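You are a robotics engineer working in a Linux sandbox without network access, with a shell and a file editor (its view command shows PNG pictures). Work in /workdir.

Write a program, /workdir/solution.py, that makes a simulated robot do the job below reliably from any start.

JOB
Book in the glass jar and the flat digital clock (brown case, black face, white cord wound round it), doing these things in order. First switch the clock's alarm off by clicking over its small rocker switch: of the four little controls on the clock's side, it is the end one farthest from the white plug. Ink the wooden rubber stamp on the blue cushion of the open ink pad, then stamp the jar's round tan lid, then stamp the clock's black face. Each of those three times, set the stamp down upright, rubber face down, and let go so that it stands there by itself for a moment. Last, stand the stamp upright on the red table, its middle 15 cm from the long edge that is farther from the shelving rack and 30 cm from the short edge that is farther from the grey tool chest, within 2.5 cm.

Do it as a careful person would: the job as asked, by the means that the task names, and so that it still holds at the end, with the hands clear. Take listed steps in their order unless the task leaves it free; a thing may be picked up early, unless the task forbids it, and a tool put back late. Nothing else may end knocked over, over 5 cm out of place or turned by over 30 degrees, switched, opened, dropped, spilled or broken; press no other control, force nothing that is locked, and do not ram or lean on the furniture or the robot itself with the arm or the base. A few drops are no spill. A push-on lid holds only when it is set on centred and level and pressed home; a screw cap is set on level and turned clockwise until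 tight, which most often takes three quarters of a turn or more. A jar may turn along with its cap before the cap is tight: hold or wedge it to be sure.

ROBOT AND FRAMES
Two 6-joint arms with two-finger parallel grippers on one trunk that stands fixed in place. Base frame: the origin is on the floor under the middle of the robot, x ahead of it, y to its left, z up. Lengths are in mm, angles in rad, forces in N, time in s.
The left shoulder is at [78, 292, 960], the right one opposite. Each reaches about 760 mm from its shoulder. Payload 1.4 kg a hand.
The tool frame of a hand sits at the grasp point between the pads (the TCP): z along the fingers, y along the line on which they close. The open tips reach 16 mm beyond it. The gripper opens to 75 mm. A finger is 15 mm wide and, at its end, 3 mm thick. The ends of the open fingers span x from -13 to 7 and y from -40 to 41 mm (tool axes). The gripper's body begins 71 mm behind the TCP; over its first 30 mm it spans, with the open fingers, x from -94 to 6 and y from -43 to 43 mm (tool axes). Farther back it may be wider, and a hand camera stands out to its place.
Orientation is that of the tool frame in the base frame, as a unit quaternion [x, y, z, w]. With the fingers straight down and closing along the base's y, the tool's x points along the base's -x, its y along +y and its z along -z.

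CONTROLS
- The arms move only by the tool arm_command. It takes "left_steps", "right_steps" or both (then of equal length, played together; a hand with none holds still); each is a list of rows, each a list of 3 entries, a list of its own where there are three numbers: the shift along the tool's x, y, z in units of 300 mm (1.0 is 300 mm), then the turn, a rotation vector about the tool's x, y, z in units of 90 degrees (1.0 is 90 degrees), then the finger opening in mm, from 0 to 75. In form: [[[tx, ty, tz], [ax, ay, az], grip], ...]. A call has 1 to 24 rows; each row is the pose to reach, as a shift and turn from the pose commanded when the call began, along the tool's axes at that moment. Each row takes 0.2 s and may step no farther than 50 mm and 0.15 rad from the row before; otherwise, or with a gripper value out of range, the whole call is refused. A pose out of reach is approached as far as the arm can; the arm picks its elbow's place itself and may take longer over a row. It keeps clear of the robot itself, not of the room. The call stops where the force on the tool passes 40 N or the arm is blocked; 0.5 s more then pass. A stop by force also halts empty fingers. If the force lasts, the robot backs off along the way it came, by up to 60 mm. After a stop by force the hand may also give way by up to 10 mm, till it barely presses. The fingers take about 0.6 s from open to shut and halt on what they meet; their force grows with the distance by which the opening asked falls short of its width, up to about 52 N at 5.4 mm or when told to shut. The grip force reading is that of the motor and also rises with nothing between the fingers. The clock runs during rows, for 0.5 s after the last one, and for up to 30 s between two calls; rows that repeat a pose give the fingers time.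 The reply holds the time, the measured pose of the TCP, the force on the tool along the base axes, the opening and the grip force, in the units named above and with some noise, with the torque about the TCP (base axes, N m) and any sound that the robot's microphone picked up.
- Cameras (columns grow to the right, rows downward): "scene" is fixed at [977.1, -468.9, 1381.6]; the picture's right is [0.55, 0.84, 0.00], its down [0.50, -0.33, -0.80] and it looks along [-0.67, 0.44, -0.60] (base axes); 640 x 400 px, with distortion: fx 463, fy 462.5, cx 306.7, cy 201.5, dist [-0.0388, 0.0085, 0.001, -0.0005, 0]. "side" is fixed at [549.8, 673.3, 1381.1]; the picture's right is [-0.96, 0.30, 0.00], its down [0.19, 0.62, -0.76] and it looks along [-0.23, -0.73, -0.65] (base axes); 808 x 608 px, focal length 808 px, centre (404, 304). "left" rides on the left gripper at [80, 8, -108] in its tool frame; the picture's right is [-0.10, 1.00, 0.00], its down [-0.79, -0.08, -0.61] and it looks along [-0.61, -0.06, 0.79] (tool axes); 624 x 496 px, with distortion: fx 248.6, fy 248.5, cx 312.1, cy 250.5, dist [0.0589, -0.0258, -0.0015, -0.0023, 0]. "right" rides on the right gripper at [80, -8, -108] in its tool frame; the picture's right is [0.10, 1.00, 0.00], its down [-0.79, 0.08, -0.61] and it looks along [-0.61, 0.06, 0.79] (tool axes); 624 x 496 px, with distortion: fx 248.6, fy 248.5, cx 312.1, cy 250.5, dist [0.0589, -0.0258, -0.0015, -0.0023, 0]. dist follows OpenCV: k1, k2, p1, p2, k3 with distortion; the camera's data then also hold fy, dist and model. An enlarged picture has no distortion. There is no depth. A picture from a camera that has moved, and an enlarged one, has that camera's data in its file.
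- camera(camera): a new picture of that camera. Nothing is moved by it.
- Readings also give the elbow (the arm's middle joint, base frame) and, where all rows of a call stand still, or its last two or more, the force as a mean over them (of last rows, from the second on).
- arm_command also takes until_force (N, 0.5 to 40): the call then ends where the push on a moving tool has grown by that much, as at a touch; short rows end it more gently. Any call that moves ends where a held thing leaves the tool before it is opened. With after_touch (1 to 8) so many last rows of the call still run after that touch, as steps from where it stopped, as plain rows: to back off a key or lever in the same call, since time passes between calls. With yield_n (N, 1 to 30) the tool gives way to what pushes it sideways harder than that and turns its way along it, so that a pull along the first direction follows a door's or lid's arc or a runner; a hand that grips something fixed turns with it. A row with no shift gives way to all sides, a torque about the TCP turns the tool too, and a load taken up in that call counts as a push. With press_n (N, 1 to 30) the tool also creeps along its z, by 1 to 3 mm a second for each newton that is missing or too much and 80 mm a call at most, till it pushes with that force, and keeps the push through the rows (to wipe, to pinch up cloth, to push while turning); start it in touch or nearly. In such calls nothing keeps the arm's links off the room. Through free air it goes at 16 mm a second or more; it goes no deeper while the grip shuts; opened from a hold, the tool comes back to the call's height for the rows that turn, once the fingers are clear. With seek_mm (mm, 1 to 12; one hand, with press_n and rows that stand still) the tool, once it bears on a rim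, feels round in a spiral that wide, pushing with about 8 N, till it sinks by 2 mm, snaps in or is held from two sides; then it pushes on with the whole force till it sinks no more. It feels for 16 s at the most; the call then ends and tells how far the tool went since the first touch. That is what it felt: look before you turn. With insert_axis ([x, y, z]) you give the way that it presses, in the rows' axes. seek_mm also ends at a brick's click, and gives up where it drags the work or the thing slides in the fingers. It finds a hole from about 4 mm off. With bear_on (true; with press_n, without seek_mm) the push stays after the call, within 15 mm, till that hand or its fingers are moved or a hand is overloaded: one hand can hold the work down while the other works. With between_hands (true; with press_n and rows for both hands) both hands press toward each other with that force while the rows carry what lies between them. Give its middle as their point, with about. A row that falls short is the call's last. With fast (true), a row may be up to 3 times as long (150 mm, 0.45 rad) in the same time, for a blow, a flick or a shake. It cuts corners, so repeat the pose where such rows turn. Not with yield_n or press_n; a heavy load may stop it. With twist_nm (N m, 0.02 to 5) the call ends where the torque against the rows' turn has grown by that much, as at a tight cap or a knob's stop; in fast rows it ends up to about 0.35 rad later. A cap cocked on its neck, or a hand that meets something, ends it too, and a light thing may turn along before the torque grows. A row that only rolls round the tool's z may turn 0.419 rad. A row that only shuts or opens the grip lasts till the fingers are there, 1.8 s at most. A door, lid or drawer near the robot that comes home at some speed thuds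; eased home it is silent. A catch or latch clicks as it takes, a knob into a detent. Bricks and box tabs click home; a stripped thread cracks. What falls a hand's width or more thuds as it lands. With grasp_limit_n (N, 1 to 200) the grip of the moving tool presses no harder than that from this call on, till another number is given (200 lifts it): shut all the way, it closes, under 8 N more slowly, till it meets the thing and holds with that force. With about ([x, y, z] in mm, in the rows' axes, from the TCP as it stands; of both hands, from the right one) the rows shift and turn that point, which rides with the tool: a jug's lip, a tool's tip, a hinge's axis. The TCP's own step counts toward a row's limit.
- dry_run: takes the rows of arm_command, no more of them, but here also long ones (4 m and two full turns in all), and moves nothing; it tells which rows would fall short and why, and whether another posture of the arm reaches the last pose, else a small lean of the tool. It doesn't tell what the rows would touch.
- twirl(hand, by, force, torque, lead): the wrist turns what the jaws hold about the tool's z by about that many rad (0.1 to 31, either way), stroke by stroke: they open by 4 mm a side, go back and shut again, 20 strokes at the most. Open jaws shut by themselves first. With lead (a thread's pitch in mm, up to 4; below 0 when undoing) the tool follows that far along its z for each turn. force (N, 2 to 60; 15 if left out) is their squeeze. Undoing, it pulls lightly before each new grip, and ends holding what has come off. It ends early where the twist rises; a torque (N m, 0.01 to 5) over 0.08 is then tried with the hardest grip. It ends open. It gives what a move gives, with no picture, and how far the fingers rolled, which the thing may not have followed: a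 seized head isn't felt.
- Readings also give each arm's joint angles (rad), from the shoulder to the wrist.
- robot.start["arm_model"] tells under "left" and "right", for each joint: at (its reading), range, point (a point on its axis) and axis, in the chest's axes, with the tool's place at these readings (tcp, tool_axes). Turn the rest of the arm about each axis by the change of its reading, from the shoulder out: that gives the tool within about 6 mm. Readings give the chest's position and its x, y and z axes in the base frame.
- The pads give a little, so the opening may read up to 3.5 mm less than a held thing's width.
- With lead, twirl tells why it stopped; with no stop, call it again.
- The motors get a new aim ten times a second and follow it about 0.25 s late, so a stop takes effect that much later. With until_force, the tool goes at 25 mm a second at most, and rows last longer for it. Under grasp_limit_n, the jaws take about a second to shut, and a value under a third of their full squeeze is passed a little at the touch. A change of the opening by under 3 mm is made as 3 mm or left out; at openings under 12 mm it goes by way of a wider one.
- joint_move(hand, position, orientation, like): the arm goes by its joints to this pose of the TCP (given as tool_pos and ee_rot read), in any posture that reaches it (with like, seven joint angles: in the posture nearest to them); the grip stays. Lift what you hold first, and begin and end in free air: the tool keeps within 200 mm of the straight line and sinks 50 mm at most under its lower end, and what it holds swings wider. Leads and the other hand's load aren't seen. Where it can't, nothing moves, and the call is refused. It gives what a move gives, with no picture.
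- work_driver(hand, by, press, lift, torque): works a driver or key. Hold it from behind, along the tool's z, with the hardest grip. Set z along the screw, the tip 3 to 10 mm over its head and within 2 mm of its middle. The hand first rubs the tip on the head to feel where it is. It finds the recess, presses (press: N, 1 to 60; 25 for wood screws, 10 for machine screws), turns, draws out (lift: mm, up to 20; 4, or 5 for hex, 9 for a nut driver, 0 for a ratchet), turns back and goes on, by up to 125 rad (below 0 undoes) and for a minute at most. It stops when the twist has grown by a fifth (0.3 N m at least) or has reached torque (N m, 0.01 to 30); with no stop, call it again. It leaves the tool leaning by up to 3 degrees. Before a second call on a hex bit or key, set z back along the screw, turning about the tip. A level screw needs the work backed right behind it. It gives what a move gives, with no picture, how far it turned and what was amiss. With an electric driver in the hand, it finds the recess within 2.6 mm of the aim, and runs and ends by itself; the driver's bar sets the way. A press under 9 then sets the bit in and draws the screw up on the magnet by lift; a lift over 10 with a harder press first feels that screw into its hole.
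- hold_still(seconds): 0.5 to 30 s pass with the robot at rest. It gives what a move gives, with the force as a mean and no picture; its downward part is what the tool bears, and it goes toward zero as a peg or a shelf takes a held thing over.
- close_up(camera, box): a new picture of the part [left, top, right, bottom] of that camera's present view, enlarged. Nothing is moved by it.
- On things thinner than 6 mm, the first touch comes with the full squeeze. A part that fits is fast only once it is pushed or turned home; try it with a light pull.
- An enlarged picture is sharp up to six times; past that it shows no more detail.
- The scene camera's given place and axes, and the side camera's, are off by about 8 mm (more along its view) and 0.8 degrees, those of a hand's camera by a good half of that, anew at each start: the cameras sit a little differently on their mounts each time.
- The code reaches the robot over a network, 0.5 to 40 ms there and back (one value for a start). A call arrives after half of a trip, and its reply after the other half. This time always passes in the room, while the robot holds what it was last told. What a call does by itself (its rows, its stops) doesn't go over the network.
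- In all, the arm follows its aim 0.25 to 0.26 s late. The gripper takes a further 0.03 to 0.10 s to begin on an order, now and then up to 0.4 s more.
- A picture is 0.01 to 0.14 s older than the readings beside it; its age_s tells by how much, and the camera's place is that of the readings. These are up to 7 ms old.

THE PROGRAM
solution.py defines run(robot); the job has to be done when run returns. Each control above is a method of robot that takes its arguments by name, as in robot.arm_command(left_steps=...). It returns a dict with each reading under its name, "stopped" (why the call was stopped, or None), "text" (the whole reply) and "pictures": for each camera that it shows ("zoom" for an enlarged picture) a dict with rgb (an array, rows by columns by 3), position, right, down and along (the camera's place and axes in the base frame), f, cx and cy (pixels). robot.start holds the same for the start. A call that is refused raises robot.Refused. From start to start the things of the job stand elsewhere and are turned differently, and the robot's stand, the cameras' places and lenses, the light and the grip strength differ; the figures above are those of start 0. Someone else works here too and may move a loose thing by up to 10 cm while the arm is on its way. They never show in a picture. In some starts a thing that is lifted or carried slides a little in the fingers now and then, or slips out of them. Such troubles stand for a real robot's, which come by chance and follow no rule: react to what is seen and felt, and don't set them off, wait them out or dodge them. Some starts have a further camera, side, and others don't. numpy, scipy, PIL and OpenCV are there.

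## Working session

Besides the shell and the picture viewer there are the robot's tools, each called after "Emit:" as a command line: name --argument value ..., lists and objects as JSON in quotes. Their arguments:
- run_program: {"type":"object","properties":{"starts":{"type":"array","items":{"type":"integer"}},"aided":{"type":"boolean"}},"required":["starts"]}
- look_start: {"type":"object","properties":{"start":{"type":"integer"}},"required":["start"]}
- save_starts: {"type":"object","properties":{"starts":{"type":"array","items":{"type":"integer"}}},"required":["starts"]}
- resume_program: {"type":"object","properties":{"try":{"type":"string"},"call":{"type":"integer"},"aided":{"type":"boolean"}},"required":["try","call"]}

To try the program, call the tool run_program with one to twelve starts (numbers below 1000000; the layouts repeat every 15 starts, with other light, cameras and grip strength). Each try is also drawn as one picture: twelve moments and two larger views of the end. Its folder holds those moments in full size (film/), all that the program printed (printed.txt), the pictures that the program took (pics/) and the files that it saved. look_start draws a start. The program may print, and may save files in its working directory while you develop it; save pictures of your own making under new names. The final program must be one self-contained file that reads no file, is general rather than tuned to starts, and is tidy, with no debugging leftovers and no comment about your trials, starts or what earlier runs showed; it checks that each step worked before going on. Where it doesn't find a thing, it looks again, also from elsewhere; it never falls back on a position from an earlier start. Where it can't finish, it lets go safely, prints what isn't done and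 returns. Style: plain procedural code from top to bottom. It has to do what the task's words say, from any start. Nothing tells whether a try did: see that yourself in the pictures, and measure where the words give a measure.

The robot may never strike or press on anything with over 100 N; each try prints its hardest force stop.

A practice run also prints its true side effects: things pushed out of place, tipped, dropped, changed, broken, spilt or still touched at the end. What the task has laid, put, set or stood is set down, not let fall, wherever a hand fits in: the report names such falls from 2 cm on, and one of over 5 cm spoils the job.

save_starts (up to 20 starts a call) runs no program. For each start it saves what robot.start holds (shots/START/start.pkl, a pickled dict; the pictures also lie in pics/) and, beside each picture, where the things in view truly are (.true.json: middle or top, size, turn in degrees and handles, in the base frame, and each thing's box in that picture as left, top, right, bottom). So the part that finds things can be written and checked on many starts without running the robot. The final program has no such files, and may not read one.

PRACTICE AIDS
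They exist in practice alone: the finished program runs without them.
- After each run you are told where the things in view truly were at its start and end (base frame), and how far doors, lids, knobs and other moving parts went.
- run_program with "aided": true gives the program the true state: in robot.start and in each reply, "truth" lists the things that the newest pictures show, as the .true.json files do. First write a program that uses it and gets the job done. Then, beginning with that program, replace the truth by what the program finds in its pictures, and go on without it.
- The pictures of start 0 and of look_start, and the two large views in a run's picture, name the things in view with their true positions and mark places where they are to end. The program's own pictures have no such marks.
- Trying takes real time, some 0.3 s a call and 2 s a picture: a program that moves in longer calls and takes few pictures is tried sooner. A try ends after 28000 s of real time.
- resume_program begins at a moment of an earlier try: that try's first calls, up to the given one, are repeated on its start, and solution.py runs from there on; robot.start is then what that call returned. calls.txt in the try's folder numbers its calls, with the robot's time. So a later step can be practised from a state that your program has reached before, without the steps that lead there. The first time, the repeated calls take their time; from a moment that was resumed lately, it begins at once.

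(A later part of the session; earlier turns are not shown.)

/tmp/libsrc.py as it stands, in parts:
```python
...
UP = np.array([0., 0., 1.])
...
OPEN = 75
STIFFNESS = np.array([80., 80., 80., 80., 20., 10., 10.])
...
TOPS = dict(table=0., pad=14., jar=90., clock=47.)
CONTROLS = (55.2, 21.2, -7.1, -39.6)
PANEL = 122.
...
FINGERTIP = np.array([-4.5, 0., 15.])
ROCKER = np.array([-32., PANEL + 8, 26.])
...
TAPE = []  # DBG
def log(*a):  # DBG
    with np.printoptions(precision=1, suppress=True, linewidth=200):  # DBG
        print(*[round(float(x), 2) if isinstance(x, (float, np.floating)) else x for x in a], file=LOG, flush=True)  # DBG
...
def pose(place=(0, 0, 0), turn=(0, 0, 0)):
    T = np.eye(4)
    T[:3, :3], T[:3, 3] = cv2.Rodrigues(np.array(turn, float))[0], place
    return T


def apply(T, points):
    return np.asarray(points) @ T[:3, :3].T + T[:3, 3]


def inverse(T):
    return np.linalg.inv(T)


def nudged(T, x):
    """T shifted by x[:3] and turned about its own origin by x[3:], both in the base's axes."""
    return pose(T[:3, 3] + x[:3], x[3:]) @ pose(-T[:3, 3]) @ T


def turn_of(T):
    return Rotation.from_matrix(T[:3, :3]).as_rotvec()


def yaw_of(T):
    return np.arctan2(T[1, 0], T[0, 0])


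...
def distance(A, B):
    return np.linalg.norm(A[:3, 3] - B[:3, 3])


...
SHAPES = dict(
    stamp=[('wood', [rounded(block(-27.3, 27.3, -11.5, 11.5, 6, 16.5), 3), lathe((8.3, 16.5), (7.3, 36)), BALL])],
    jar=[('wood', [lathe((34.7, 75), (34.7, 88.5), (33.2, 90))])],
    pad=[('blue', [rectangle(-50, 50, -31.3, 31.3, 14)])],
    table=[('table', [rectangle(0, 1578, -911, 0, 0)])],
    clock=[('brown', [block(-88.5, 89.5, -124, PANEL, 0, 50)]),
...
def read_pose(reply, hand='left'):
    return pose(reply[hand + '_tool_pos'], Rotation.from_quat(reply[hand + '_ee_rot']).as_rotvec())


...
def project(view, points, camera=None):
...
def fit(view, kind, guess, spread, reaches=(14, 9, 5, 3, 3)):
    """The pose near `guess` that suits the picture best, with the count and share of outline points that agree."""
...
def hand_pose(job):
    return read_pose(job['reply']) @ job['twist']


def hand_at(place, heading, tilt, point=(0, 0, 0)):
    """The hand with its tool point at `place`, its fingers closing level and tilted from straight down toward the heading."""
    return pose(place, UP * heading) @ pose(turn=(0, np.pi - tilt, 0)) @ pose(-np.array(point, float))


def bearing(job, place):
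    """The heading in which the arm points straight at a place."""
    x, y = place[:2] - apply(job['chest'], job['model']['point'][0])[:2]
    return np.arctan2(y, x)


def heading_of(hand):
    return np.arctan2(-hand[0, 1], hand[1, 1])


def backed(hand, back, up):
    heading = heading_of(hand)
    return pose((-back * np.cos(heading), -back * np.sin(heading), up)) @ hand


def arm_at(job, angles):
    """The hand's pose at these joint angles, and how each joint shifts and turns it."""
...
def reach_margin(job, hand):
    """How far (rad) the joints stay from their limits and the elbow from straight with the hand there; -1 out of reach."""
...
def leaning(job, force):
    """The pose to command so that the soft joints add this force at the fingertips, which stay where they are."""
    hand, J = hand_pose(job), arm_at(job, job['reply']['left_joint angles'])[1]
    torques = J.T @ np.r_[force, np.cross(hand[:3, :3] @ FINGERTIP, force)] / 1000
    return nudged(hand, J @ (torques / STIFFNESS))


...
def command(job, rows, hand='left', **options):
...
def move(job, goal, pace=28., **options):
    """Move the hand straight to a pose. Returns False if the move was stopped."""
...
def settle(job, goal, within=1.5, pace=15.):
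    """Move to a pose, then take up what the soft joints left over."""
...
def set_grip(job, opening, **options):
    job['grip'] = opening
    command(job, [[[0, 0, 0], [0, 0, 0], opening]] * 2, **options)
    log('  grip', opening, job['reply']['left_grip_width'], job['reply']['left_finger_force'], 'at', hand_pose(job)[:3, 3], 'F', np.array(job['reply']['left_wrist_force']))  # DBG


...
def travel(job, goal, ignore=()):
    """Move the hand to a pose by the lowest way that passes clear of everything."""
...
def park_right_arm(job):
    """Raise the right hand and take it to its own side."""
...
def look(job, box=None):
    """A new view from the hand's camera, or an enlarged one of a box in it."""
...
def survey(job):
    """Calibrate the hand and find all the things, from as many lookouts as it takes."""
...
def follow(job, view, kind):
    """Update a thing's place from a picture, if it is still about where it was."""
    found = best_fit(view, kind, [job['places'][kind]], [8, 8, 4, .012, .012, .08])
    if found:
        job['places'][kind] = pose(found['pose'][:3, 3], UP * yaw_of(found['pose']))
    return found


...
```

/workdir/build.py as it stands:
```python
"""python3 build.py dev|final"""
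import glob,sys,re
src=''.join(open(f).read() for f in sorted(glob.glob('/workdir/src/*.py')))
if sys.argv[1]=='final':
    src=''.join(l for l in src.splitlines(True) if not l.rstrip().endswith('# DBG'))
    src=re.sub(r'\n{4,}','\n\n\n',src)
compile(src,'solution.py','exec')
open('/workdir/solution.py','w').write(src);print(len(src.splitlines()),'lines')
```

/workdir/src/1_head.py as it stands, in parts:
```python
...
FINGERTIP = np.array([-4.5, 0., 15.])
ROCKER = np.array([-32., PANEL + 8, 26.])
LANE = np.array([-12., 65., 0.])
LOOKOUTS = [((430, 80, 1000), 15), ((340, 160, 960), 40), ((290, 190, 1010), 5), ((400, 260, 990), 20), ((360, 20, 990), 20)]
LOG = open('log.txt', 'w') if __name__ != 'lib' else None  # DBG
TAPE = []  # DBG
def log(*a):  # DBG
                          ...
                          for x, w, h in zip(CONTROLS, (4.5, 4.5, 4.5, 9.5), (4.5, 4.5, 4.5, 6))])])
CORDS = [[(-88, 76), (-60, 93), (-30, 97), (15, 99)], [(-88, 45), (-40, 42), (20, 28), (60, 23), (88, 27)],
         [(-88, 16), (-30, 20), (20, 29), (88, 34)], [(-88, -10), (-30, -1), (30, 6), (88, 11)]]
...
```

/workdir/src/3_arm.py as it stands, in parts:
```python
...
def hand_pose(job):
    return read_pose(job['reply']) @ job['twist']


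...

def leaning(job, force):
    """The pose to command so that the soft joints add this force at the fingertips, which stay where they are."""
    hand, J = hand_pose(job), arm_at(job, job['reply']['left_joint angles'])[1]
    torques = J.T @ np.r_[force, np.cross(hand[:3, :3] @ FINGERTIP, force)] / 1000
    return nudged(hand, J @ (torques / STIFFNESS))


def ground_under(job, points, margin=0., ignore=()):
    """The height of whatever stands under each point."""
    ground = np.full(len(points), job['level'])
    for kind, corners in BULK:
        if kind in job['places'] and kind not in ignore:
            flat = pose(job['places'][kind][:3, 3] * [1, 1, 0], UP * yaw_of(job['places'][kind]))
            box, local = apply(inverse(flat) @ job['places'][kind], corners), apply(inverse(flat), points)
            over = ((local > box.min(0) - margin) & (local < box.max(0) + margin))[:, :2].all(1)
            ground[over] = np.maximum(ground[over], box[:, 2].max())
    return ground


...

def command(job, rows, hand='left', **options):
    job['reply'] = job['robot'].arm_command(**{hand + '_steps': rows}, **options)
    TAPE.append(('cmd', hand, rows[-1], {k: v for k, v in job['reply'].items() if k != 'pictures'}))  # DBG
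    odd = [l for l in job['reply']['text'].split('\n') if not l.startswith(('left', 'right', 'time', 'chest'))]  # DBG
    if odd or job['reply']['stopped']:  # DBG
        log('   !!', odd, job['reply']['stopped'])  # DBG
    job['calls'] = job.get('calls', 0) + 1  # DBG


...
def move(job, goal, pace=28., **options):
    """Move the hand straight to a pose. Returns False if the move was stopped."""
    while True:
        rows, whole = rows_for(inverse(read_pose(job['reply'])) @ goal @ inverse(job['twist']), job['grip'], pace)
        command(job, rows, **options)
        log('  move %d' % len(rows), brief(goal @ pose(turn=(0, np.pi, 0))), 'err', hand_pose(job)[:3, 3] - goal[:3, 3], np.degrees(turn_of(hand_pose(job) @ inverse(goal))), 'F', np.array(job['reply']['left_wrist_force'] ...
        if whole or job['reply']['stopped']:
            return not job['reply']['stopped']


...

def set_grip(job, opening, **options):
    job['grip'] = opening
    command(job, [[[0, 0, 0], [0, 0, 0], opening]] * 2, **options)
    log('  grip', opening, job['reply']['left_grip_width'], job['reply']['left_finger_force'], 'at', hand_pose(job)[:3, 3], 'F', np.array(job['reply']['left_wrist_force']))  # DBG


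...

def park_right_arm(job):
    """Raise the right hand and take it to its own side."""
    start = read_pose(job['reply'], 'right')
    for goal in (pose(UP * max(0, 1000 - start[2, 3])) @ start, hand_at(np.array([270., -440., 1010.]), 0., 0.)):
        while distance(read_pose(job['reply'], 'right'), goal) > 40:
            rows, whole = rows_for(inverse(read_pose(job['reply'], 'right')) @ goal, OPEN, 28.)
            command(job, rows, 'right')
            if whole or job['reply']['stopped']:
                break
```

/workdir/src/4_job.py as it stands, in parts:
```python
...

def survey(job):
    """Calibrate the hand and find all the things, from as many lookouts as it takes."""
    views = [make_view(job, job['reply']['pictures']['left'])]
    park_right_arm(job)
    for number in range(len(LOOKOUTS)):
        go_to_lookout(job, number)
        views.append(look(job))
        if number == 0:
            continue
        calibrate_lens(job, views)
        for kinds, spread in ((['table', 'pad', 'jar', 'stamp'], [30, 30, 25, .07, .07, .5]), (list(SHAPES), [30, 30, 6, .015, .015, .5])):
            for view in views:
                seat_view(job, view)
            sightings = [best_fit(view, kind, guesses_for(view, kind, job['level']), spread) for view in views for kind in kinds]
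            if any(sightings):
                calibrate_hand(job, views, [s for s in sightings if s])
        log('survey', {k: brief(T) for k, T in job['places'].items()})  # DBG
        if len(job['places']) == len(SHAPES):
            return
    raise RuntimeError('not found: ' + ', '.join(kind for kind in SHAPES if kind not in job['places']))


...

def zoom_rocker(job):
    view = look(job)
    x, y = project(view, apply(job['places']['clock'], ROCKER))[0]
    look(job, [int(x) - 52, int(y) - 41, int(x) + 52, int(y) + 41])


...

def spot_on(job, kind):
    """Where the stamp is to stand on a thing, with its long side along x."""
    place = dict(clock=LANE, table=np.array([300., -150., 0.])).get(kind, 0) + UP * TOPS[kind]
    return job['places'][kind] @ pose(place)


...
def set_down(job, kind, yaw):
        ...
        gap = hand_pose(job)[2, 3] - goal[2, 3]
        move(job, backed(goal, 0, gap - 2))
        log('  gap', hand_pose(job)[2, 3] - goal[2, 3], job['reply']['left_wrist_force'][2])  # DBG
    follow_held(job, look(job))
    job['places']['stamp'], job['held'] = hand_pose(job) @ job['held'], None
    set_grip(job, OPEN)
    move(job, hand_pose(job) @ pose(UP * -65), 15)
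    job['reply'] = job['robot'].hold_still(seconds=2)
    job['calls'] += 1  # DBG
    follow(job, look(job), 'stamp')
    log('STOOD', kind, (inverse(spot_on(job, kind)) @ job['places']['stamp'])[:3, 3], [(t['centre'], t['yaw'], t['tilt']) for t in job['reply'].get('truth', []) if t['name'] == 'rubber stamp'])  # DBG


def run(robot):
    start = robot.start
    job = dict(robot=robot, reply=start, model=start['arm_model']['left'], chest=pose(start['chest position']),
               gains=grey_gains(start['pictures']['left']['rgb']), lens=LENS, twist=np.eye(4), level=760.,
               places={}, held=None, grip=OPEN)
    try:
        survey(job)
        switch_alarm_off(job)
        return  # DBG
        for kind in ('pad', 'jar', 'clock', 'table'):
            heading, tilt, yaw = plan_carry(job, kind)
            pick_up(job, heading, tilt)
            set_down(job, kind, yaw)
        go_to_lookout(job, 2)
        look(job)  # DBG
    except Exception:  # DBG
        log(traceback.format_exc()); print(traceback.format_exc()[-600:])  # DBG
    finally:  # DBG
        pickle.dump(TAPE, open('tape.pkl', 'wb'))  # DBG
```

View /workdir/v/a.png

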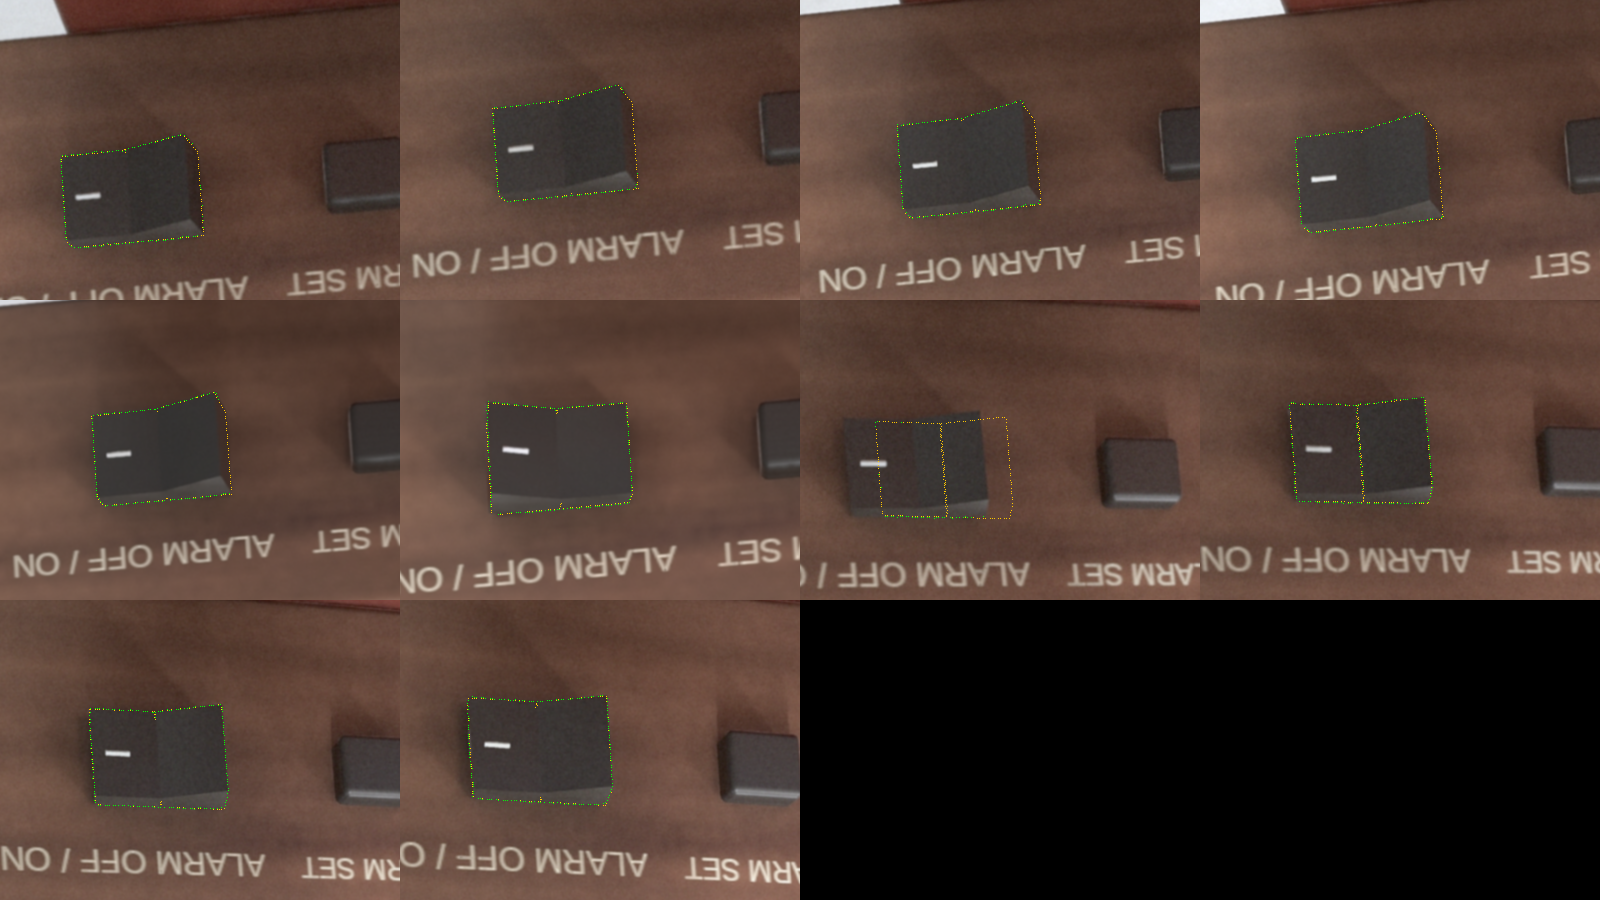

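```bash
cd /workdir
python3 - <<'EOF'
import re
def sub(f,a,b,n=1):
    s=open(f).read();assert s.count(a)>=1,(f,a);open(f,'w').write(s.replace(a,b) if n==0 else s.replace(a,b,n))
H,V,A,J=['src/%s.py'%x for x in('1_head','2_vision','3_arm','4_job')]
sub(H,"ROCKER = np.array([-32., PANEL + 8, 26.])\n","PIVOT = np.array([CONTROLS[3], PANEL, 26.])\nPUSH = PIVOT + [4.3, 6, -3]\nHOLD = np.array([-10., -45., TOPS['clock']])\n")
sub(H,"CORDS = [","""ROCKER = [np.array([[x, y, z] for x, y in half for z in (-6, 6)], float)
          for half in ([(-.7, 3.1), (7.7, 6.4), (9.1, 0), (-1, 0)], [(0, 3.1), (-9.7, 2.7), (-9.1, 0), (0, 0)])]
SHAPES.update(on=[('not brown', ROCKER)], off=[('not brown', [half * [-1, 1, 1] for half in ROCKER])])
THINGS = ['table', 'pad', 'jar', 'stamp', 'clock']
CORDS = [""")
sub(A,"read_pose(job['reply']) @ job['twist']","read_pose(job['reply'], job['side']) @ job['twist']")
sub(A,"def command(job, rows, hand='left', **options):","def command(job, rows, **options):")
sub(A,"{hand + '_steps': rows}","{job['side'] + '_steps': rows}")
sub(A,"('cmd', hand, rows[-1]","('cmd', job['side'], rows[-1]")
sub(A,"    job['calls'] = job.get('calls', 0) + 1  # DBG","    CALLS[0] += 1  # DBG")
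sub(A,"inverse(read_pose(job['reply'])) @ goal @ inverse(job['twist'])","job['twist'] @ inverse(hand_pose(job)) @ goal @ inverse(job['twist'])")
sub(A,"log('  move %d' % len(rows)","log('  move%s %d' % (job['side'][0], len(rows))")
sub(A,"np.array(job['reply']['left_wrist_force']), 'w', job['reply']['left_grip_width'], 't', job['reply']['time'], '#', job['calls'])","np.array(job['reply'][job['side'] + '_wrist_force']), 'w', job['reply'][job['side'] + '_grip_width'], 't', job['reply']['time'], '#', CALLS[0])")
s=open(A).read();s=s[:s.index('def park_right_arm')]+'''def park(job):
    """Take the right hand up and away to its own side."""
    rest = hand_at(np.array([270., -440., 1010.]), 0., 0.)
    if distance(hand_pose(job), rest) > 40:
        move(job, backed(hand_pose(job), 0, max(0, 980 - hand_pose(job)[2, 3])))
        move(job, rest)
''';open(A,'w').write(s)
sub(H,"TAPE = []  # DBG","TAPE, CALLS = [], [0]  # DBG")
sub(J,"    job['calls'] = job.get('calls', 0) + 1  # DBG","    CALLS[0] += 1  # DBG")
sub(J,"job['calls'] += 1","CALLS[0] += 1")
sub(J,"job['calls']","CALLS[0]",0)
sub(J,"def survey(job):","def survey(job, helper):")
sub(J,"park_right_arm(job)","park(helper)")
sub(J,"(['table', 'pad', 'jar', 'stamp'], [30, 30, 25, .07, .07, .5]), (list(SHAPES),","(THINGS[:-1], [30, 30, 25, .07, .07, .5]), (THINGS,")
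sub(J,"len(SHAPES)","len(THINGS)")
sub(J,"for kind in SHAPES if","for kind in THINGS if")
s=open(J).read()
a=s.index('def zoom_rocker');b=s.index('def spot_on')
s=s[:a]+'''def rocker_state(job):
    """'on' or 'off', by which half of the rocker stands out in an enlarged picture; None if it does not show."""
    view = look(job)
    follow(job, view, 'clock')
    pivot = job['places']['clock'] @ pose(PIVOT)
    x, y = np.clip(project(view, pivot[:3, 3])[0], 60, np.array(view['value'].shape[::-1]) - 60).astype(int).tolist()
    zoom = look(job, [x - 52, y - 41, x + 52, y + 41])
    fits = [fit(zoom, state, pivot @ pose((dx, 0, dz)), [2, 2, 2, .01, .01, .02], (24, 14, 7, 4, 3))
            for state in ('on', 'off') for dx in (-4, 0, 4) for dz in (-3, 3)]
    best = max(fits, key=lambda f: f['share'])
    log('ROCKER', [(s, round(max(f['share'] for f in fits if f['kind'] == s), 2)) for s in ('on', 'off')], (inverse(pivot) @ best['pose'])[:3, 3], [t['now'] for t in job['reply'].get('truth', []) if t['name'] == 'alarm switch'])  # DBG
    TAPE.append(('fit', zoom['n'], best['kind'], best['pose'], best['count'], best['share']))  # DBG
    return best['kind'] if best['share'] > .7 else None


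def hold_clock(job, helper):
    """Bear down on the clock with the right hand, so that it does not slide."""
    spot = apply(job['places']['clock'], HOLD)
    touch = hand_at(spot, bearing(helper, spot), np.radians(30), FINGERTIP)
    helper['grip'] = 0
    log('hold margin', reach_margin(helper, touch), reach_margin(helper, backed(touch, 60, 150)))  # DBG
    move(helper, backed(touch, 60, 150))
    settle(helper, backed(touch, 0, 25), 5)
    command(helper, [[[0, 0, 0], [0, 0, 0], 0]] * 24, press_n=15, bear_on=True, insert_axis=list(-UP @ hand_pose(helper)[:3, :3]))
    log('HOLD', apply(inverse(job['places']['clock']) @ hand_pose(helper), FINGERTIP) - HOLD, np.array(helper['reply']['right_wrist_force']), helper['reply']['time'], np.degrees(turn_of(hand_pose(helper) @ inverse(touch))))  # DBG


def switch_alarm_off(job, helper):
    def press_pose(back, up=0.):
        clock = job['places']['clock']
        return backed(hand_at(apply(clock, PUSH), yaw_of(clock) - np.radians(77), np.radians(46), FINGERTIP), back, up)

    set_grip(job, 0)
    travel(job, press_pose(45, 55))
    rocker_state(job)
    hold_clock(job, helper)
    follow(job, look(job), 'clock')
    settle(job, press_pose(30), 3)
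    follow(job, look(job), 'clock')
    settle(job, press_pose(8), 2)
    follow(job, look(job), 'clock')
    settle(job, press_pose(5), 1.2)
    follow(job, look(job), 'clock')
    settle(job, press_pose(3), 1.)
    first = job['places']['clock']
    way = np.array([np.cos(heading_of(press_pose(0))), np.sin(heading_of(press_pose(0))), 0])
    for k in range(16):
        follow(job, look(job), 'clock')
        tip = apply(inverse(first) @ hand_pose(job), FINGERTIP) - PUSH
        log('  tip', k, apply(inverse(job['places']['clock']) @ hand_pose(job), FINGERTIP) - PUSH, tip, np.array(job['reply']['left_wrist_force']) @ job['places']['clock'][:3, :3], np.array(job['reply']['right_wrist_force']), np.degrees(turn_of(inverse(press_pose(0)) @ hand_pose(job))), [(t['now'], t['pivot']) for t in job['reply'].get('truth', []) if t['name'] == 'alarm switch'])  # DBG
        if tip[1] < -9 or abs(tip[0]) > 6 or abs(tip[2]) > 7 or 'click' in job['reply']['text']:
            break
        move(job, leaning(job, 1.5 * way))
    move(job, backed(leaning(job, -1.5 * k * way), 30, 0))
    helper['reply'] = job['reply']
    move(helper, backed(hand_pose(helper), 0, 90))
    park(helper)
    settle(job, press_pose(45, 55), 5)
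    rocker_state(job)
    set_grip(job, OPEN)


'''+s[b:]
s=s.replace("job = dict(robot=robot, reply=start,","job = dict(robot=robot, side='left', reply=start,")
s=s.replace("""    try:
        survey(job)
        switch_alarm_off(job)""","""    helper = dict(job, side='right', model=start['arm_model']['right'])
    try:
        survey(job, helper)
        switch_alarm_off(job, helper)""")
open(J,'w').write(s)
EOF
python3 build.py dev
```

```text
849 lines
```

Emit:
run_program --starts '[0,1]' --aided true

```text
start 0: the program ran to its end; ended at 50 s after 49 calls; force stops 0; side effects: none; picture: runs/010_start0/film.png
truly, at the start (base frame, mm): alarm switch middle [469.0, -100.0, 786.0], turned to 12.0 degrees (shut -12.0, open 12.0); rubber stamp middle [495.0, 142.0, 799.0], turned -135.0 degrees; ink pad top [367.0, 229.0, 774.0], turned -163.0 degrees; lid middle [608.0, 170.0, 837.0], turned -135.0 degrees; digital clock middle [586.0, -161.0, 785.0], turned -135.0 degrees; red table top [1115.0, 386.0, 760.0], turned -135.0 degrees; ink pad middle [377.0, 194.0, 768.0], turned -163.0 degrees; frosted glass jar middle [608.0, 170.0, 797.0], turned -135.0 degrees; minute button middle [513.0, -58.0, 786.0], slid to -0.0 (shut 0.0, open 2.0); hour button middle [537.0, -34.0, 786.0], slid to -0.0 (shut 0.0, open 2.0); alarm set button middle [493.0, -78.0, 786.0], slid to -0.0 (shut 0.0, open 2.0); clock plug middle [544.0, -62.0, 814.0], turned -42.0 degrees; number 6 strip outlet middle [616.0, 7.0, 789.0], slid to -0.0 (shut 0.0, open 0.0)
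truly, at the end (base frame, mm): alarm switch middle [473.0, -100.0, 786.0], turned to 11.9 degrees (shut -12.0, open 12.0); rubber stamp middle [495.0, 142.0, 799.0], turned -135.0 degrees; ink pad top [367.0, 229.0, 774.0], turned -163.0 degrees; lid middle [608.0, 170.0, 837.0], turned -135.0 degrees; digital clock middle [590.0, -161.0, 785.0], turned -135.0 degrees; red table top [1115.0, 386.0, 760.0], turned -135.0 degrees; alarm set button middle [496.0, -78.0, 786.0], slid to -0.0 (shut 0.0, open 2.0); minute button middle [516.0, -58.0, 786.0], slid to -0.0 (shut 0.0, open 2.0); clock plug middle [546.0, -62.0, 814.0], turned -42.0 degrees; hour button middle [540.0, -34.0, 786.0], slid to -0.0 (shut 0.0, open 2.0); clock cord middle [565.0, -140.0, 792.0]; number 6 strip outlet middle [616.0, 7.0, 789.0], slid to -0.0 (shut 0.0, open 0.0); number 3 strip outlet middle [663.0, -28.0, 789.0], slid to -0.0 (shut 0.0, open 0.0); number 5 strip outlet middle [659.0, 64.0, 789.0], slid to -0.0 (shut 0.0, open 0.0); flash rate dial middle [684.0, -149.0, 838.0], turned to 0.0 degrees (shut 0.0, open 270.0); power strip middle [684.0, 49.0, 779.0], turned -127.0 degrees
truly, parts that move: alarm switch turns from -12 (shut) to 12 (open) degrees: 12 at the start, 11.5 to 12 on the way, 11.9 at the end; minute button slides from 0 (shut) to 2 (open) mm: -0 at the start, -0 to -0 on the way, -0 at the end; hour button slides from 0 (shut) to 2 (open) mm: -0 at the start, -0 to -0 on the way, -0 at the end; alarm set button slides from 0 (shut) to 2 (open) mm: -0 at the start, -0 to -0 on the way, -0 at the end; number 6 strip outlet slides from 0 (shut) to 0 (open) mm: -0 at the start, -0 to -0 on the way, -0 at the end; number 5 strip outlet slides from 0 (shut)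 to 0 (open) mm: -0 at the start, -0 to -0 on the way, -0 at the end; number 3 strip outlet slides from 0 (shut) to 0 (open) mm: -0 at the start, -0 to -0 on the way, -0 at the end; number 4 strip outlet slides from 0 (shut) to 0 (open) mm: -0 at the start, -0 to -0 on the way, -0 at the end

start 1: the program ran to its end; ended at 57 s after 54 calls; force stops 0; side effects: none; picture: runs/010_start1/film.png
truly, at the start (base frame, mm): alarm switch middle [469.0, -100.0, 786.0], turned to 12.0 degrees (shut -12.0, open 12.0); rubber stamp middle [495.0, 142.0, 799.0], turned -135.0 degrees; ink pad top [457.0, 20.0, 774.0], turned 70.0 degrees; lid middle [608.0, 170.0, 837.0], turned -135.0 degrees; digital clock middle [586.0, -161.0, 785.0], turned -135.0 degrees; red table top [1115.0, 386.0, 760.0], turned -135.0 degrees; alarm set button middle [493.0, -78.0, 786.0], slid to -0.0 (shut 0.0, open 2.0); minute button middle [513.0, -58.0, 786.0], slid to -0.0 (shut 0.0, open 2.0); clock plug middle [544.0, -62.0, 814.0], turned -42.0 degrees; ink pad middle [423.0, 33.0, 768.0], turned 70.0 degrees; hour button middle [537.0, -34.0, 786.0], slid to -0.0 (shut 0.0, open 2.0); clock cord middle [562.0, -140.0, 792.0]; frosted glass jar middle [608.0, 170.0, 797.0], turned -135.0 degrees; number 6 strip outlet middle [616.0, 7.0, 789.0], slid to -0.0 (shut 0.0, open 0.0); flash rate dial middle [684.0, -149.0, 838.0], turned to 0.0 degrees (shut 0.0, open 270.0); number 3 strip outlet middle [663.0, -28.0, 789.0], slid to -0.0 (shut 0.0, open 0.0)
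truly, at the end (base frame, mm): alarm switch middle [473.0, -101.0, 786.0], turned to 11.8 degrees (shut -12.0, open 12.0); rubber stamp middle [495.0, 142.0, 799.0], turned -135.0 degrees; ink pad top [457.0, 20.0, 774.0], turned 70.0 degrees; lid middle [608.0, 170.0, 837.0], turned -135.0 degrees; digital clock middle [590.0, -162.0, 785.0], turned -135.0 degrees; red table top [1115.0, 386.0, 760.0], turned -135.0 degrees; alarm set button middle [497.0, -79.0, 786.0], slid to -0.0 (shut 0.0, open 2.0); minute button middle [517.0, -59.0, 786.0], slid to -0.0 (shut 0.0, open 2.0); ink pad middle [423.0, 33.0, 768.0], turned 70.0 degrees; clock plug middle [547.0, -63.0, 814.0], turned -42.0 degrees; hour button middle [541.0, -35.0, 786.0], slid to -0.0 (shut 0.0, open 2.0); clock cord middle [566.0, -141.0, 792.0]; number 6 strip outlet middle [616.0, 7.0, 789.0], slid to -0.0 (shut 0.0, open 0.0); number 3 strip outlet middle [663.0, -28.0, 789.0], slid to -0.0 (shut 0.0, open 0.0); flash rate dial middle [684.0, -149.0, 838.0], turned to 0.0 degrees (shut 0.0, open 270.0); number 5 strip outlet middle [659.0, 64.0, 789.0], slid to -0.0 (shut 0.0, open 0.0)
truly, parts that move: alarm switch turns from -12 (shut) to 12 (open) degrees: 12 at the start, 11.4 to 12 on the way, 11.8 at the end; alarm set button slides from 0 (shut) to 2 (open) mm: -0 at the start, -0 to -0 on the way, -0 at the end; minute button slides from 0 (shut) to 2 (open) mm: -0 at the start, -0 to -0 on the way, -0 at the end; hour button slides from 0 (shut) to 2 (open) mm: -0 at the start, -0 to -0 on the way, -0 at the end; number 6 strip outlet slides from 0 (shut) to 0 (open) mm: -0 at the start, -0 to -0 on the way, -0 at the end; flash rate dial turns from 0 (shut) to 270 (open) degrees: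 0 at the start, 0 to 0 on the way, 0 at the end; number 3 strip outlet slides from 0 (shut) to 0 (open) mm: -0 at the start, -0 to -0 on the way, -0 at the end; number 5 strip outlet slides from 0 (shut) to 0 (open) mm: -0 at the start, -0 to -0 on the way, -0 at the end
```

```bash
cd /workdir; for s in 0 1; do grep -E "tip|!!|HOLD|hold|ROCK|mover|Error" runs/010_start$s/log.txt | cut -c1-220; done; sed -n '/HOLD/,/tip 2/p' runs/010_start0/log.txt | cut -c1-170
```

```text
ROCKER [('on', np.float64(0.91)), ('off', np.float64(0.68))] [-5.4  6.3  5.8] [12.0]
hold margin 0.9 0.68
  mover 13 (544.0 -216.2 969.0 yaw 9.8 lean 30.0) err [-3.2 -0.9  3. ] [-0.1  0.3 -0.1] F [-5.  -2.  -2.5] w 0.0 t 15.6 # 9
  mover 10 (603.1 -206.0 844.0 yaw 9.8 lean 30.0) err [-0.1 -0.5  0. ] [ 0.  -0.1 -0.1] F [-5.4 -1.9 -0.1] w 0.0 t 18.1 # 10
HOLD [ 18.7 -14.5   3.8] [-5.7 -1.8 14.8] 23.4 [ 1.  -5.6 -0.1]
  tip 0 [-0.2  2.8  0.4] [-0.9  2.6  0.8] [ 0.2 -2.5 -1.5] [-7.6 -1.8 17.7] [ 0.2 -0.2 -0. ] [(12.0, [470.0, -101.0, 786.0])]
  tip 1 [0.2 4.1 0.6] [0.2 2.1 1.3] [-1.4 -2.1 -2.6] [-8.1 -1.2 16.5] [ 0.9 -0.3  0.5] [(12.0, [470.0, -101.0, 786.0])]
  tip 2 [-0.1  2.9  0.6] [0.7 2.  1.6] [-0.4  3.4 -3.1] [-7.8 -1.4 16.3] [ 0.3 -0.3 -0.1] [(11.9, [470.0, -101.0, 786.0])]
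  tip 3 [-0.2  3.   0.5] [1.1 1.6 2. ] [-0.7  2.1 -2.7] [-8.4 -0.8 16.3] [ 0.2 -0.4 -0.1] [(11.8, [470.0, -101.0, 786.0])]
  tip 4 [-1.6  1.6  3.5] [ 1.8 -1.4  5.2] [ 0.   5.3 -1.3] [-7.4 -0.4 14.6] [-0.2 -1.2 -0.5] [(11.7, [474.0, -101.0, 786.0])]
  tip 5 [-1.7  2.2  3.6] [ 2.1 -1.6  5.6] [-0.7  5.3 -2.6] [-8.  -1.3 15.8] [-0.1 -1.2 -0.4] [(11.6, [474.0, -101.0, 786.0])]
  tip 6 [-1.9  2.5  4.6] [ 2.2 -2.1  6.7] [-1.4  6.3 -2.1] [-6.7 -0.8 15.4] [ 0.2 -1.1 -0.2] [(11.6, [474.0, -101.0, 786.0])]
  tip 7 [-1.9  3.1  4.9] [ 2.4 -2.1  7.5] [-2.1  7.4 -2.2] [-8.  -1.2 15.3] [ 0.4 -1.1 -0.1] [(11.5, [474.0, -101.0, 786.0])]
  mover 4 (637.4 -200.3 910.5 yaw 9.9 lean 38.7) err [-19.8  -3.  -67.2] [-1.2  7.9  0.2] F [-10.4  -2.6  -1.2] w 0.0 t 41.7 # 43
  mover 5 (617.6 -203.3 980.0 yaw 10.0 lean 30.7) err [  3.9   1.  -23. ] [-0.1 -0.3 -0.1] F [-6.7 -1.5  0. ] w 0.0 t 43.0 # 44
  mover 16 (270.0 -440.0 1010.0 yaw 0.0 lean 0.0) err [ 0.1  0.6 -0.2] [ 0.3  0.6 -0.1] F [-0.8  1.1 -1.5] w 0.0 t 46.8 # 45
ROCKER [('on', np.float64(0.87)), ('off', np.float64(0.64))] [0.9 5.9 2. ] [11.9]
  mover 1 (305.5 -131.5 1013.6 yaw 0.3 lean 0.5) err [ 0.  -0.1  0. ] [-0.   0.1 -0.1] F [ 0.4  0.6 -0.2] w 75.2 t 0.8 # 1
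  mover 12 (270.0 -440.0 1010.0 yaw 0.0 lean 0.0) err [-2.2  0.3  0.6] [-0.6  0.5  0.1] F [-4.4  3.5 -3.6] w 75.2 t 3.8 # 2
ROCKER [('on', np.float64(0.99)), ('off', np.float64(0.68))] [0.3 3.  1.3] [12.0]
hold margin 0.92 0.69
  mover 13 (541.1 -212.4 966.4 yaw 10.3 lean 30.0) err [ 0.9 -3.   6.1] [ 0.7 -0.4  0.1] F [2.4 0.2 2.5] w 0.0 t 19.9 # 11
  mover 10 (600.1 -201.6 841.4 yaw 10.3 lean 30.0) err [ 0.7 -0.1  1.5] [0.  0.1 0.1] F [-11.5  -2.6   0. ] w 0.0 t 22.4 # 12
HOLD [ 30.7 -20.7   3.9] [-5.3 -0.9 12.1] 27.8 [ 1.5 -8.3  0.1]
  tip 0 [1.2 3.4 1.9] [-0.4  3.8  0.4] [0.1 4.8 1.7] [-7.3 -0.5 13.5] [-0.4  0.1  0. ] [(12.0, [470.0, -101.0, 786.0])]
  tip 1 [0.5 2.8 1.3] [1.1 3.5 0.5] [0.5 4.8 0.8] [-7.1 -2.1 14.1] [-0.2  0.1 -0.2] [(11.9, [470.0, -101.0, 786.0])]
  tip 2 [0.5 3.  1.7] [1.3 3.4 0.9] [-0.6  8.2  0.5] [-7.5 -1.1 12.9] [-0.3  0.2 -0.1] [(11.8, [470.0, -101.0, 786.0])]
  tip 3 [0.6 3.  2.8] [1.5 2.9 1.7] [-0.1  6.6  0.4] [-7.1 -1.5 13.4] [-0.3  0.3 -0.2] [(11.4, [470.0, -101.0, 786.0])]
  tip 4 [-0.3  2.6  2.9] [0.9 2.2 2.3] [-1.1 -0.5 -0.7] [-5.9 -1.1 13. ] [-0.   0.1 -0.2] [(11.4, [470.0, -101.0, 786.0])]
  tip 5 [-1.2  2.1  3.6] [0.6 1.8 2.7] [-2.4  8.8 -0.4] [-6.8 -1.6 12.6] [-0.1  0.1 -0.1] [(11.4, [470.0, -101.0, 786.0])]
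  tip 6 [-3.1  1.8  6.9] [ 0.9 -2.5  6.2] [-2.3  9.6  0.4] [-3.9  0.1 12.5] [-0.  -1.1 -0.4] [(11.5, [475.0, -102.0, 786.0])]
  tip 7 [-4.   1.4  6.8] [ 1.2 -2.9  6.4] [-2.5  9.2 -0.3] [-5.3 -1.8 12.1] [ 0.1 -1.  -0.4] [(11.5, [475.0, -102.0, 786.0])]
  tip 8 [-3.9  0.9  6.9] [ 1.4 -3.1  6.8] [-2.5 11.7 -2.6] [-6.4 -1.8 13.1] [-0.2 -1.1 -0.8] [(11.5, [475.0, -102.0, 786.0])]
  tip 9 [-3.9  1.2  6.6] [ 1.3 -3.5  7.2] [-2.7 11.6 -2.5] [-6.  -1.9 13.3] [-0.1 -1.1 -0.7] [(11.5, [475.0, -102.0, 786.0])]
  mover 4 (649.7 -192.9 907.3 yaw 10.5 lean 42.1) err [-29.2  -5.8 -73.4] [-2.2 11.9  0.1] F [-8.2 -1.9 -1.3] w 0.0 t 46.7 # 47
  mover 6 (620.5 -198.7 980.0 yaw 10.5 lean 30.0) err [  3.3   0.1 -25.2] [ 0.2 -1.4  0. ] F [ 1.3 -0.6 -0.3] w 0.0 t 48.2 # 48
  mover 16 (270.0 -440.0 1010.0 yaw 0.0 lean 0.0) err [0.2 3.6 0.6] [ 0.1  1.  -0.1] F [ 3.5 -0.9  1.4] w 0.0 t 52.0 # 49
ROCKER [('on', np.float64(0.98)), ('off', np.float64(0.68))] [0.  2.9 1.8] [11.8]
HOLD [ 18.7 -14.5   3.8] [-5.7 -1.8 14.8] 23.4 [ 1.  -5.6 -0.1]
  look 5 # 12
   fit clock 1 (583.8 -164.6 765.8 yaw 46.5 lean 0.8) 182 0.48
  movel 5 (435.9 -77.6 791.4 yaw -31.6 lean 46.0) err [-0.8 -0.4  1.7] [ 0.   0.1 -0. ] F [-2.6  2.5  2.4] w 0.0 t 25.1 # 13
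  look 6 # 14
   fit clock 1 (585.0 -162.8 765.0 yaw 46.2 lean 1.2) 173 0.82
  movel 2 (449.4 -88.4 795.2 yaw -30.8 lean 46.0) err [ 1.3 -2.9  2.5] [-0.7 -0.6 -0.1] F [-4.9  5.8  1.3] w 0.0 t 26.1 # 15
  movel 1 (449.4 -88.4 795.2 yaw -30.8 lean 46.0) err [ 0.9 -0.5  0.5] [-0.1  0.  -0. ] F [-2.   1.6  1.2] w 0.0 t 26.9 # 16
  look 7 # 17
   fit clock 1 (583.8 -162.4 765.3 yaw 45.6 lean 0.6) 189 0.77
  movel 1 (451.5 -88.2 795.5 yaw -31.4 lean 46.0) err [-0.4  1.1 -2.2] [0.1 0.2 0.5] F [-5.1  4.5  0.7] w 0.0 t 27.7 # 18
  movel 1 (451.5 -88.2 795.5 yaw -31.4 lean 46.0) err [ 0.6  0.4 -1.9] [ 0.5 -0.1  0.2] F [-3.6  2.5  2. ] w 0.0 t 28.5 # 19
  movel 1 (451.5 -88.2 795.5 yaw -31.4 lean 46.0) err [ 0.3 -0.6 -1.5] [-0.1  0.1 -0.2] F [-0.7  0.1  0.9] w 0.0 t 29.2 # 20
  movel 1 (451.5 -88.2 795.5 yaw -31.4 lean 46.0) err [ 0.3 -0.6 -1.4] [-0.1  0.1 -0.2] F [-0.9  0.  -0.3] w 0.0 t 30.0 # 21
  movel 1 (451.5 -88.2 795.5 yaw -31.4 lean 46.0) err [ 0.5 -0.  -1.4] [ 0.4 -0.   0.1] F [-1.1 -0.5 -0.6] w 0.0 t 30.7 # 22
  movel 1 (451.5 -88.2 795.5 yaw -31.4 lean 46.0) err [ 0.4 -0.1 -1.2] [ 0.1  0.1 -0.1] F [ 0.7 -1.1 -1.2] w 0.0 t 31.5 # 23
  look 8 # 24
   fit clock 1 (584.0 -162.8 765.8 yaw 45.8 lean 0.4) 189 0.77
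  movel 1 (453.1 -90.1 796.0 yaw -31.2 lean 46.0) err [-2.   2.2 -2.2] [ 0.5  0.4 -0.3] F [-1.9  1.7 -1.5] w 0.0 t 32.4 # 25
  movel 1 (453.1 -90.1 796.0 yaw -31.2 lean 46.0) err [ 0.1 -0.4  0.7] [-0.3 -0.1 -0.1] F [ 2.  -1.6 -1.5] w 0.0 t 33.1 # 26
  look 9 # 27
   fit clock 1 (583.7 -163.4 766.1 yaw 45.8 lean 0.8) 202 0.8
  tip 0 [-0.2  2.8  0.4] [-0.9  2.6  0.8] [ 0.2 -2.5 -1.5] [-7.6 -1.8 17.7] [ 0.2 -0.2 -0. ] [(12.0, [470.0, -101.0, 786.0])]
  movel 1 (458.5 -92.9 802.8 yaw -30.6 lean 47.6) err [-4.2  2.8 -5.6] [ 0.8  1.1 -0.2] F [ 0.6 -2.5 -2.6] w 0.0 t 34.0 # 28
  look 10 # 29
   fit clock 1 (586.6 -162.1 766.5 yaw 46.8 lean 0.5) 197 0.78
  tip 1 [0.2 4.1 0.6] [0.2 2.1 1.3] [-1.4 -2.1 -2.6] [-8.1 -1.2 16.5] [ 0.9 -0.3  0.5] [(12.0, [470.0, -101.0, 786.0])]
  movel 1 (459.6 -92.6 803.3 yaw -30.4 lean 47.6) err [-4.9  2.8 -5.8] [ 0.9  1.1 -0.1] F [-2.7  2.1 -3.1] w 0.0 t 34.8 # 30
  look 11 # 31
   fit clock 1 (585.5 -162.1 766.8 yaw 46.2 lean 0.8) 186 0.74
  tip 2 [-0.1  2.9  0.6] [0.7 2.  1.6] [-0.4  3.4 -3.1] [-7.8 -1.4 16.3] [ 0.3 -0.3 -0.1] [(11.9, [470.0, -101.0, 786.0])]
```

View /workdir/runs/010_start0/film.png

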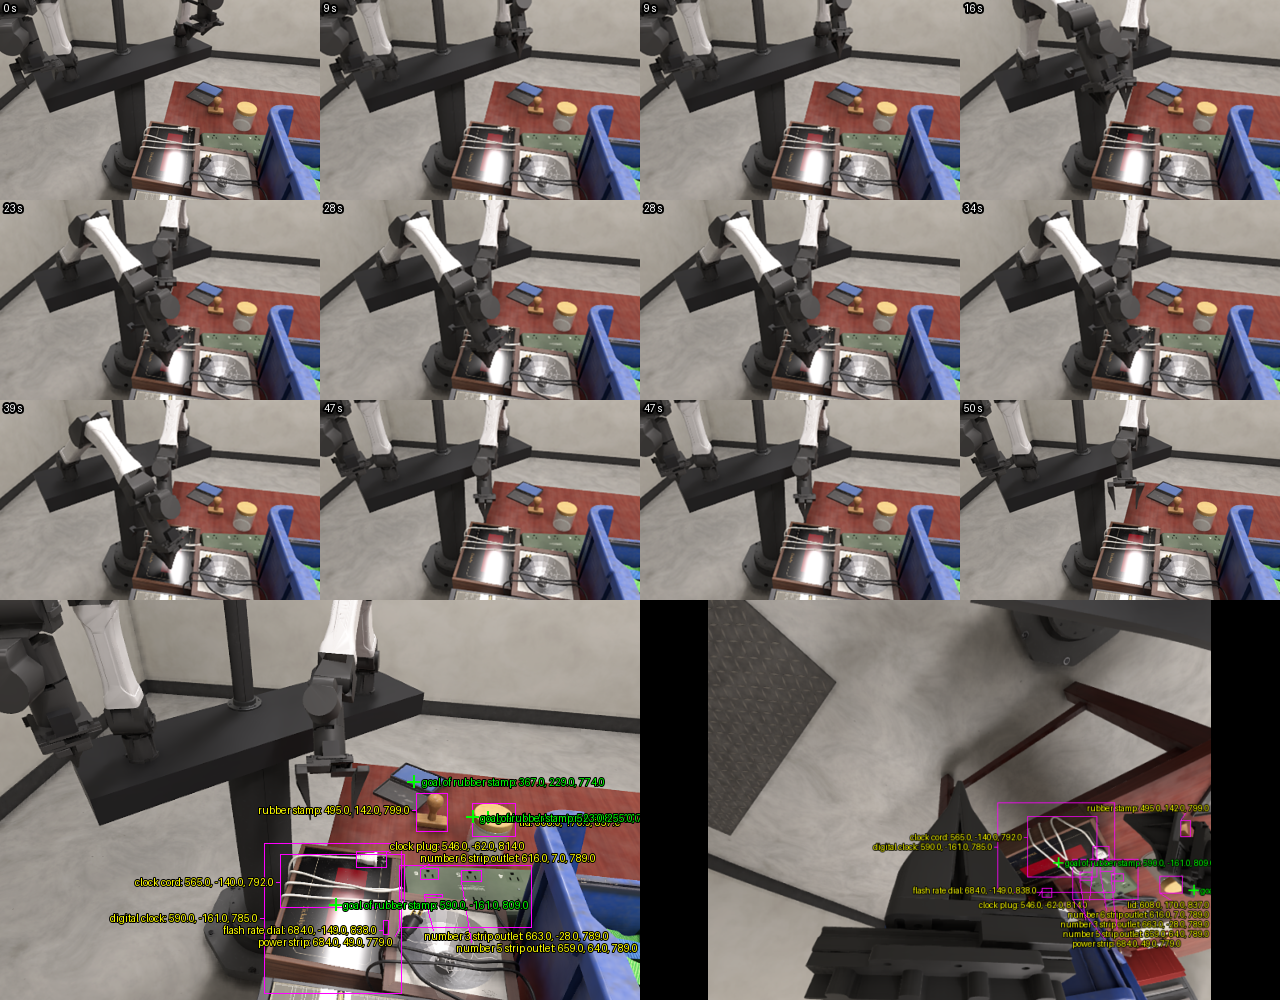

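```bash
cd /workdir; cat > ed.py <<'EOF'
H,V,A,J=['/workdir/src/%s.py'%x for x in('1_head','2_vision','3_arm','4_job')]
def sub(f,a,b,n=1):
    s=open(f).read();assert s.count(a)>=1,(f,a);open(f,'w').write(s.replace(a,b) if n==0 else s.replace(a,b,n))
def span(f,a,b,new):
    s=open(f).read();i=s.index(a);j=s.index(b,i+1) if b else len(s);open(f,'w').write(s[:i]+new+s[j:])
EOF
python3 - <<'EOF'
from ed import *
span(A,'def leaning','def ground_under','')
sub(A,'def set_grip','''def bear(job, force):
    """Bend the soft joints so that their motors bear on the fingertips with this force."""
    reply, side, hand = job['reply'], job['side'], hand_pose(job)
    J = arm_at(job, reply[side + '_joint angles'])[1]
    wanted = np.r_[force, np.cross(hand[:3, :3] @ FINGERTIP, force)]
    present = -np.r_[reply[side + '_wrist_force'], 1000 * np.array(reply[side + '_wrist_torque'])]
    return move(job, nudged(hand, J @ (J.T @ (wanted - present) / 1000 / STIFFNESS)), 12.)


def set_grip''')
sub(H,"PIVOT + [4.3, 6, -3]","PIVOT + [5.3, 9, -4]")
sub(H,"[-10., -45., TOPS","[-10., -35., TOPS")
span(J,'def hold_clock','def spot_on','''def hold_clock(job, helper):
    """Bear down on the clock with the right hand, so that it does not slide."""
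    spot = apply(job['places']['clock'], HOLD)
    touch = hand_at(spot, bearing(helper, spot), np.radians(20), FINGERTIP)
    helper['grip'] = 0
    log('hold margin', reach_margin(helper, touch), reach_margin(helper, backed(touch, 60, 150)))  # DBG
    move(helper, backed(touch, 60, 150))
    settle(helper, backed(touch, 0, 25), 5)
    for _ in range(8):
        height = hand_pose(helper)[2, 3]
        move(helper, backed(touch, 0, height - touch[2, 3] - 8), 5.)
        if hand_pose(helper)[2, 3] > height - 2 and height < touch[2, 3] + 20:
            break
    for force in (8, 16, 22):
        bear(helper, -force * UP)
        log('HOLD', apply(inverse(job['places']['clock']) @ hand_pose(helper), FINGERTIP) - HOLD, np.array(helper['reply']['right_wrist_force']), helper['reply']['time'], np.degrees(turn_of(hand_pose(helper) @ inverse(touch))))  # DBG


def switch_alarm_off(job, helper):
    def press_pose(back, up=0.):
        clock = job['places']['clock']
        return backed(hand_at(apply(clock, PUSH), yaw_of(clock) - np.radians(77), np.radians(46), FINGERTIP), back, up)

    set_grip(job, 0)
    travel(job, press_pose(45, 55))
    rocker_state(job)
    hold_clock(job, helper)
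    settle(job, press_pose(25), 3)
    follow(job, look(job), 'clock')
    settle(job, press_pose(6), 2)
    follow(job, look(job), 'clock')
    settle(job, press_pose(2), 1.2)
    first = job['places']['clock']
    for force in range(4, 24, 2):
        follow(job, look(job), 'clock')
        clock = job['places']['clock']
        tip = apply(inverse(clock) @ hand_pose(job), FINGERTIP) - PUSH
        log('  tip', force, tip, apply(inverse(first) @ hand_pose(job), FINGERTIP) - PUSH, np.array(job['reply']['left_wrist_force']) @ job['places']['clock'][:3, :3], np.array(job['reply']['right_wrist_force']), np.degrees(turn_of(inverse(press_pose(0)) @ hand_pose(job))), [(t['now'], t['pivot']) for t in job['reply'].get('truth', []) if t['name'] == 'alarm switch'])  # DBG
        if tip[1] < -7 or abs(tip[0]) > 5 or abs(tip[2]) > 9 or 'click' in job['reply']['text']:
            break
        bear(job, force * clock[:3, :3] @ ([.22, -1, -.15] - np.clip(.08 * tip, -.25, .25) * [1, 0, 1]))
    bear(job, np.zeros(3))
    move(job, backed(hand_pose(job), 30, 0))
    helper['reply'] = job['reply']
    bear(helper, np.zeros(3))
    move(helper, backed(hand_pose(helper), 0, 90))
    park(helper)
    settle(job, press_pose(45, 55), 5)
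    rocker_state(job)
    set_grip(job, OPEN)


''')
EOF
python3 build.py dev
```

```text
856 lines
```

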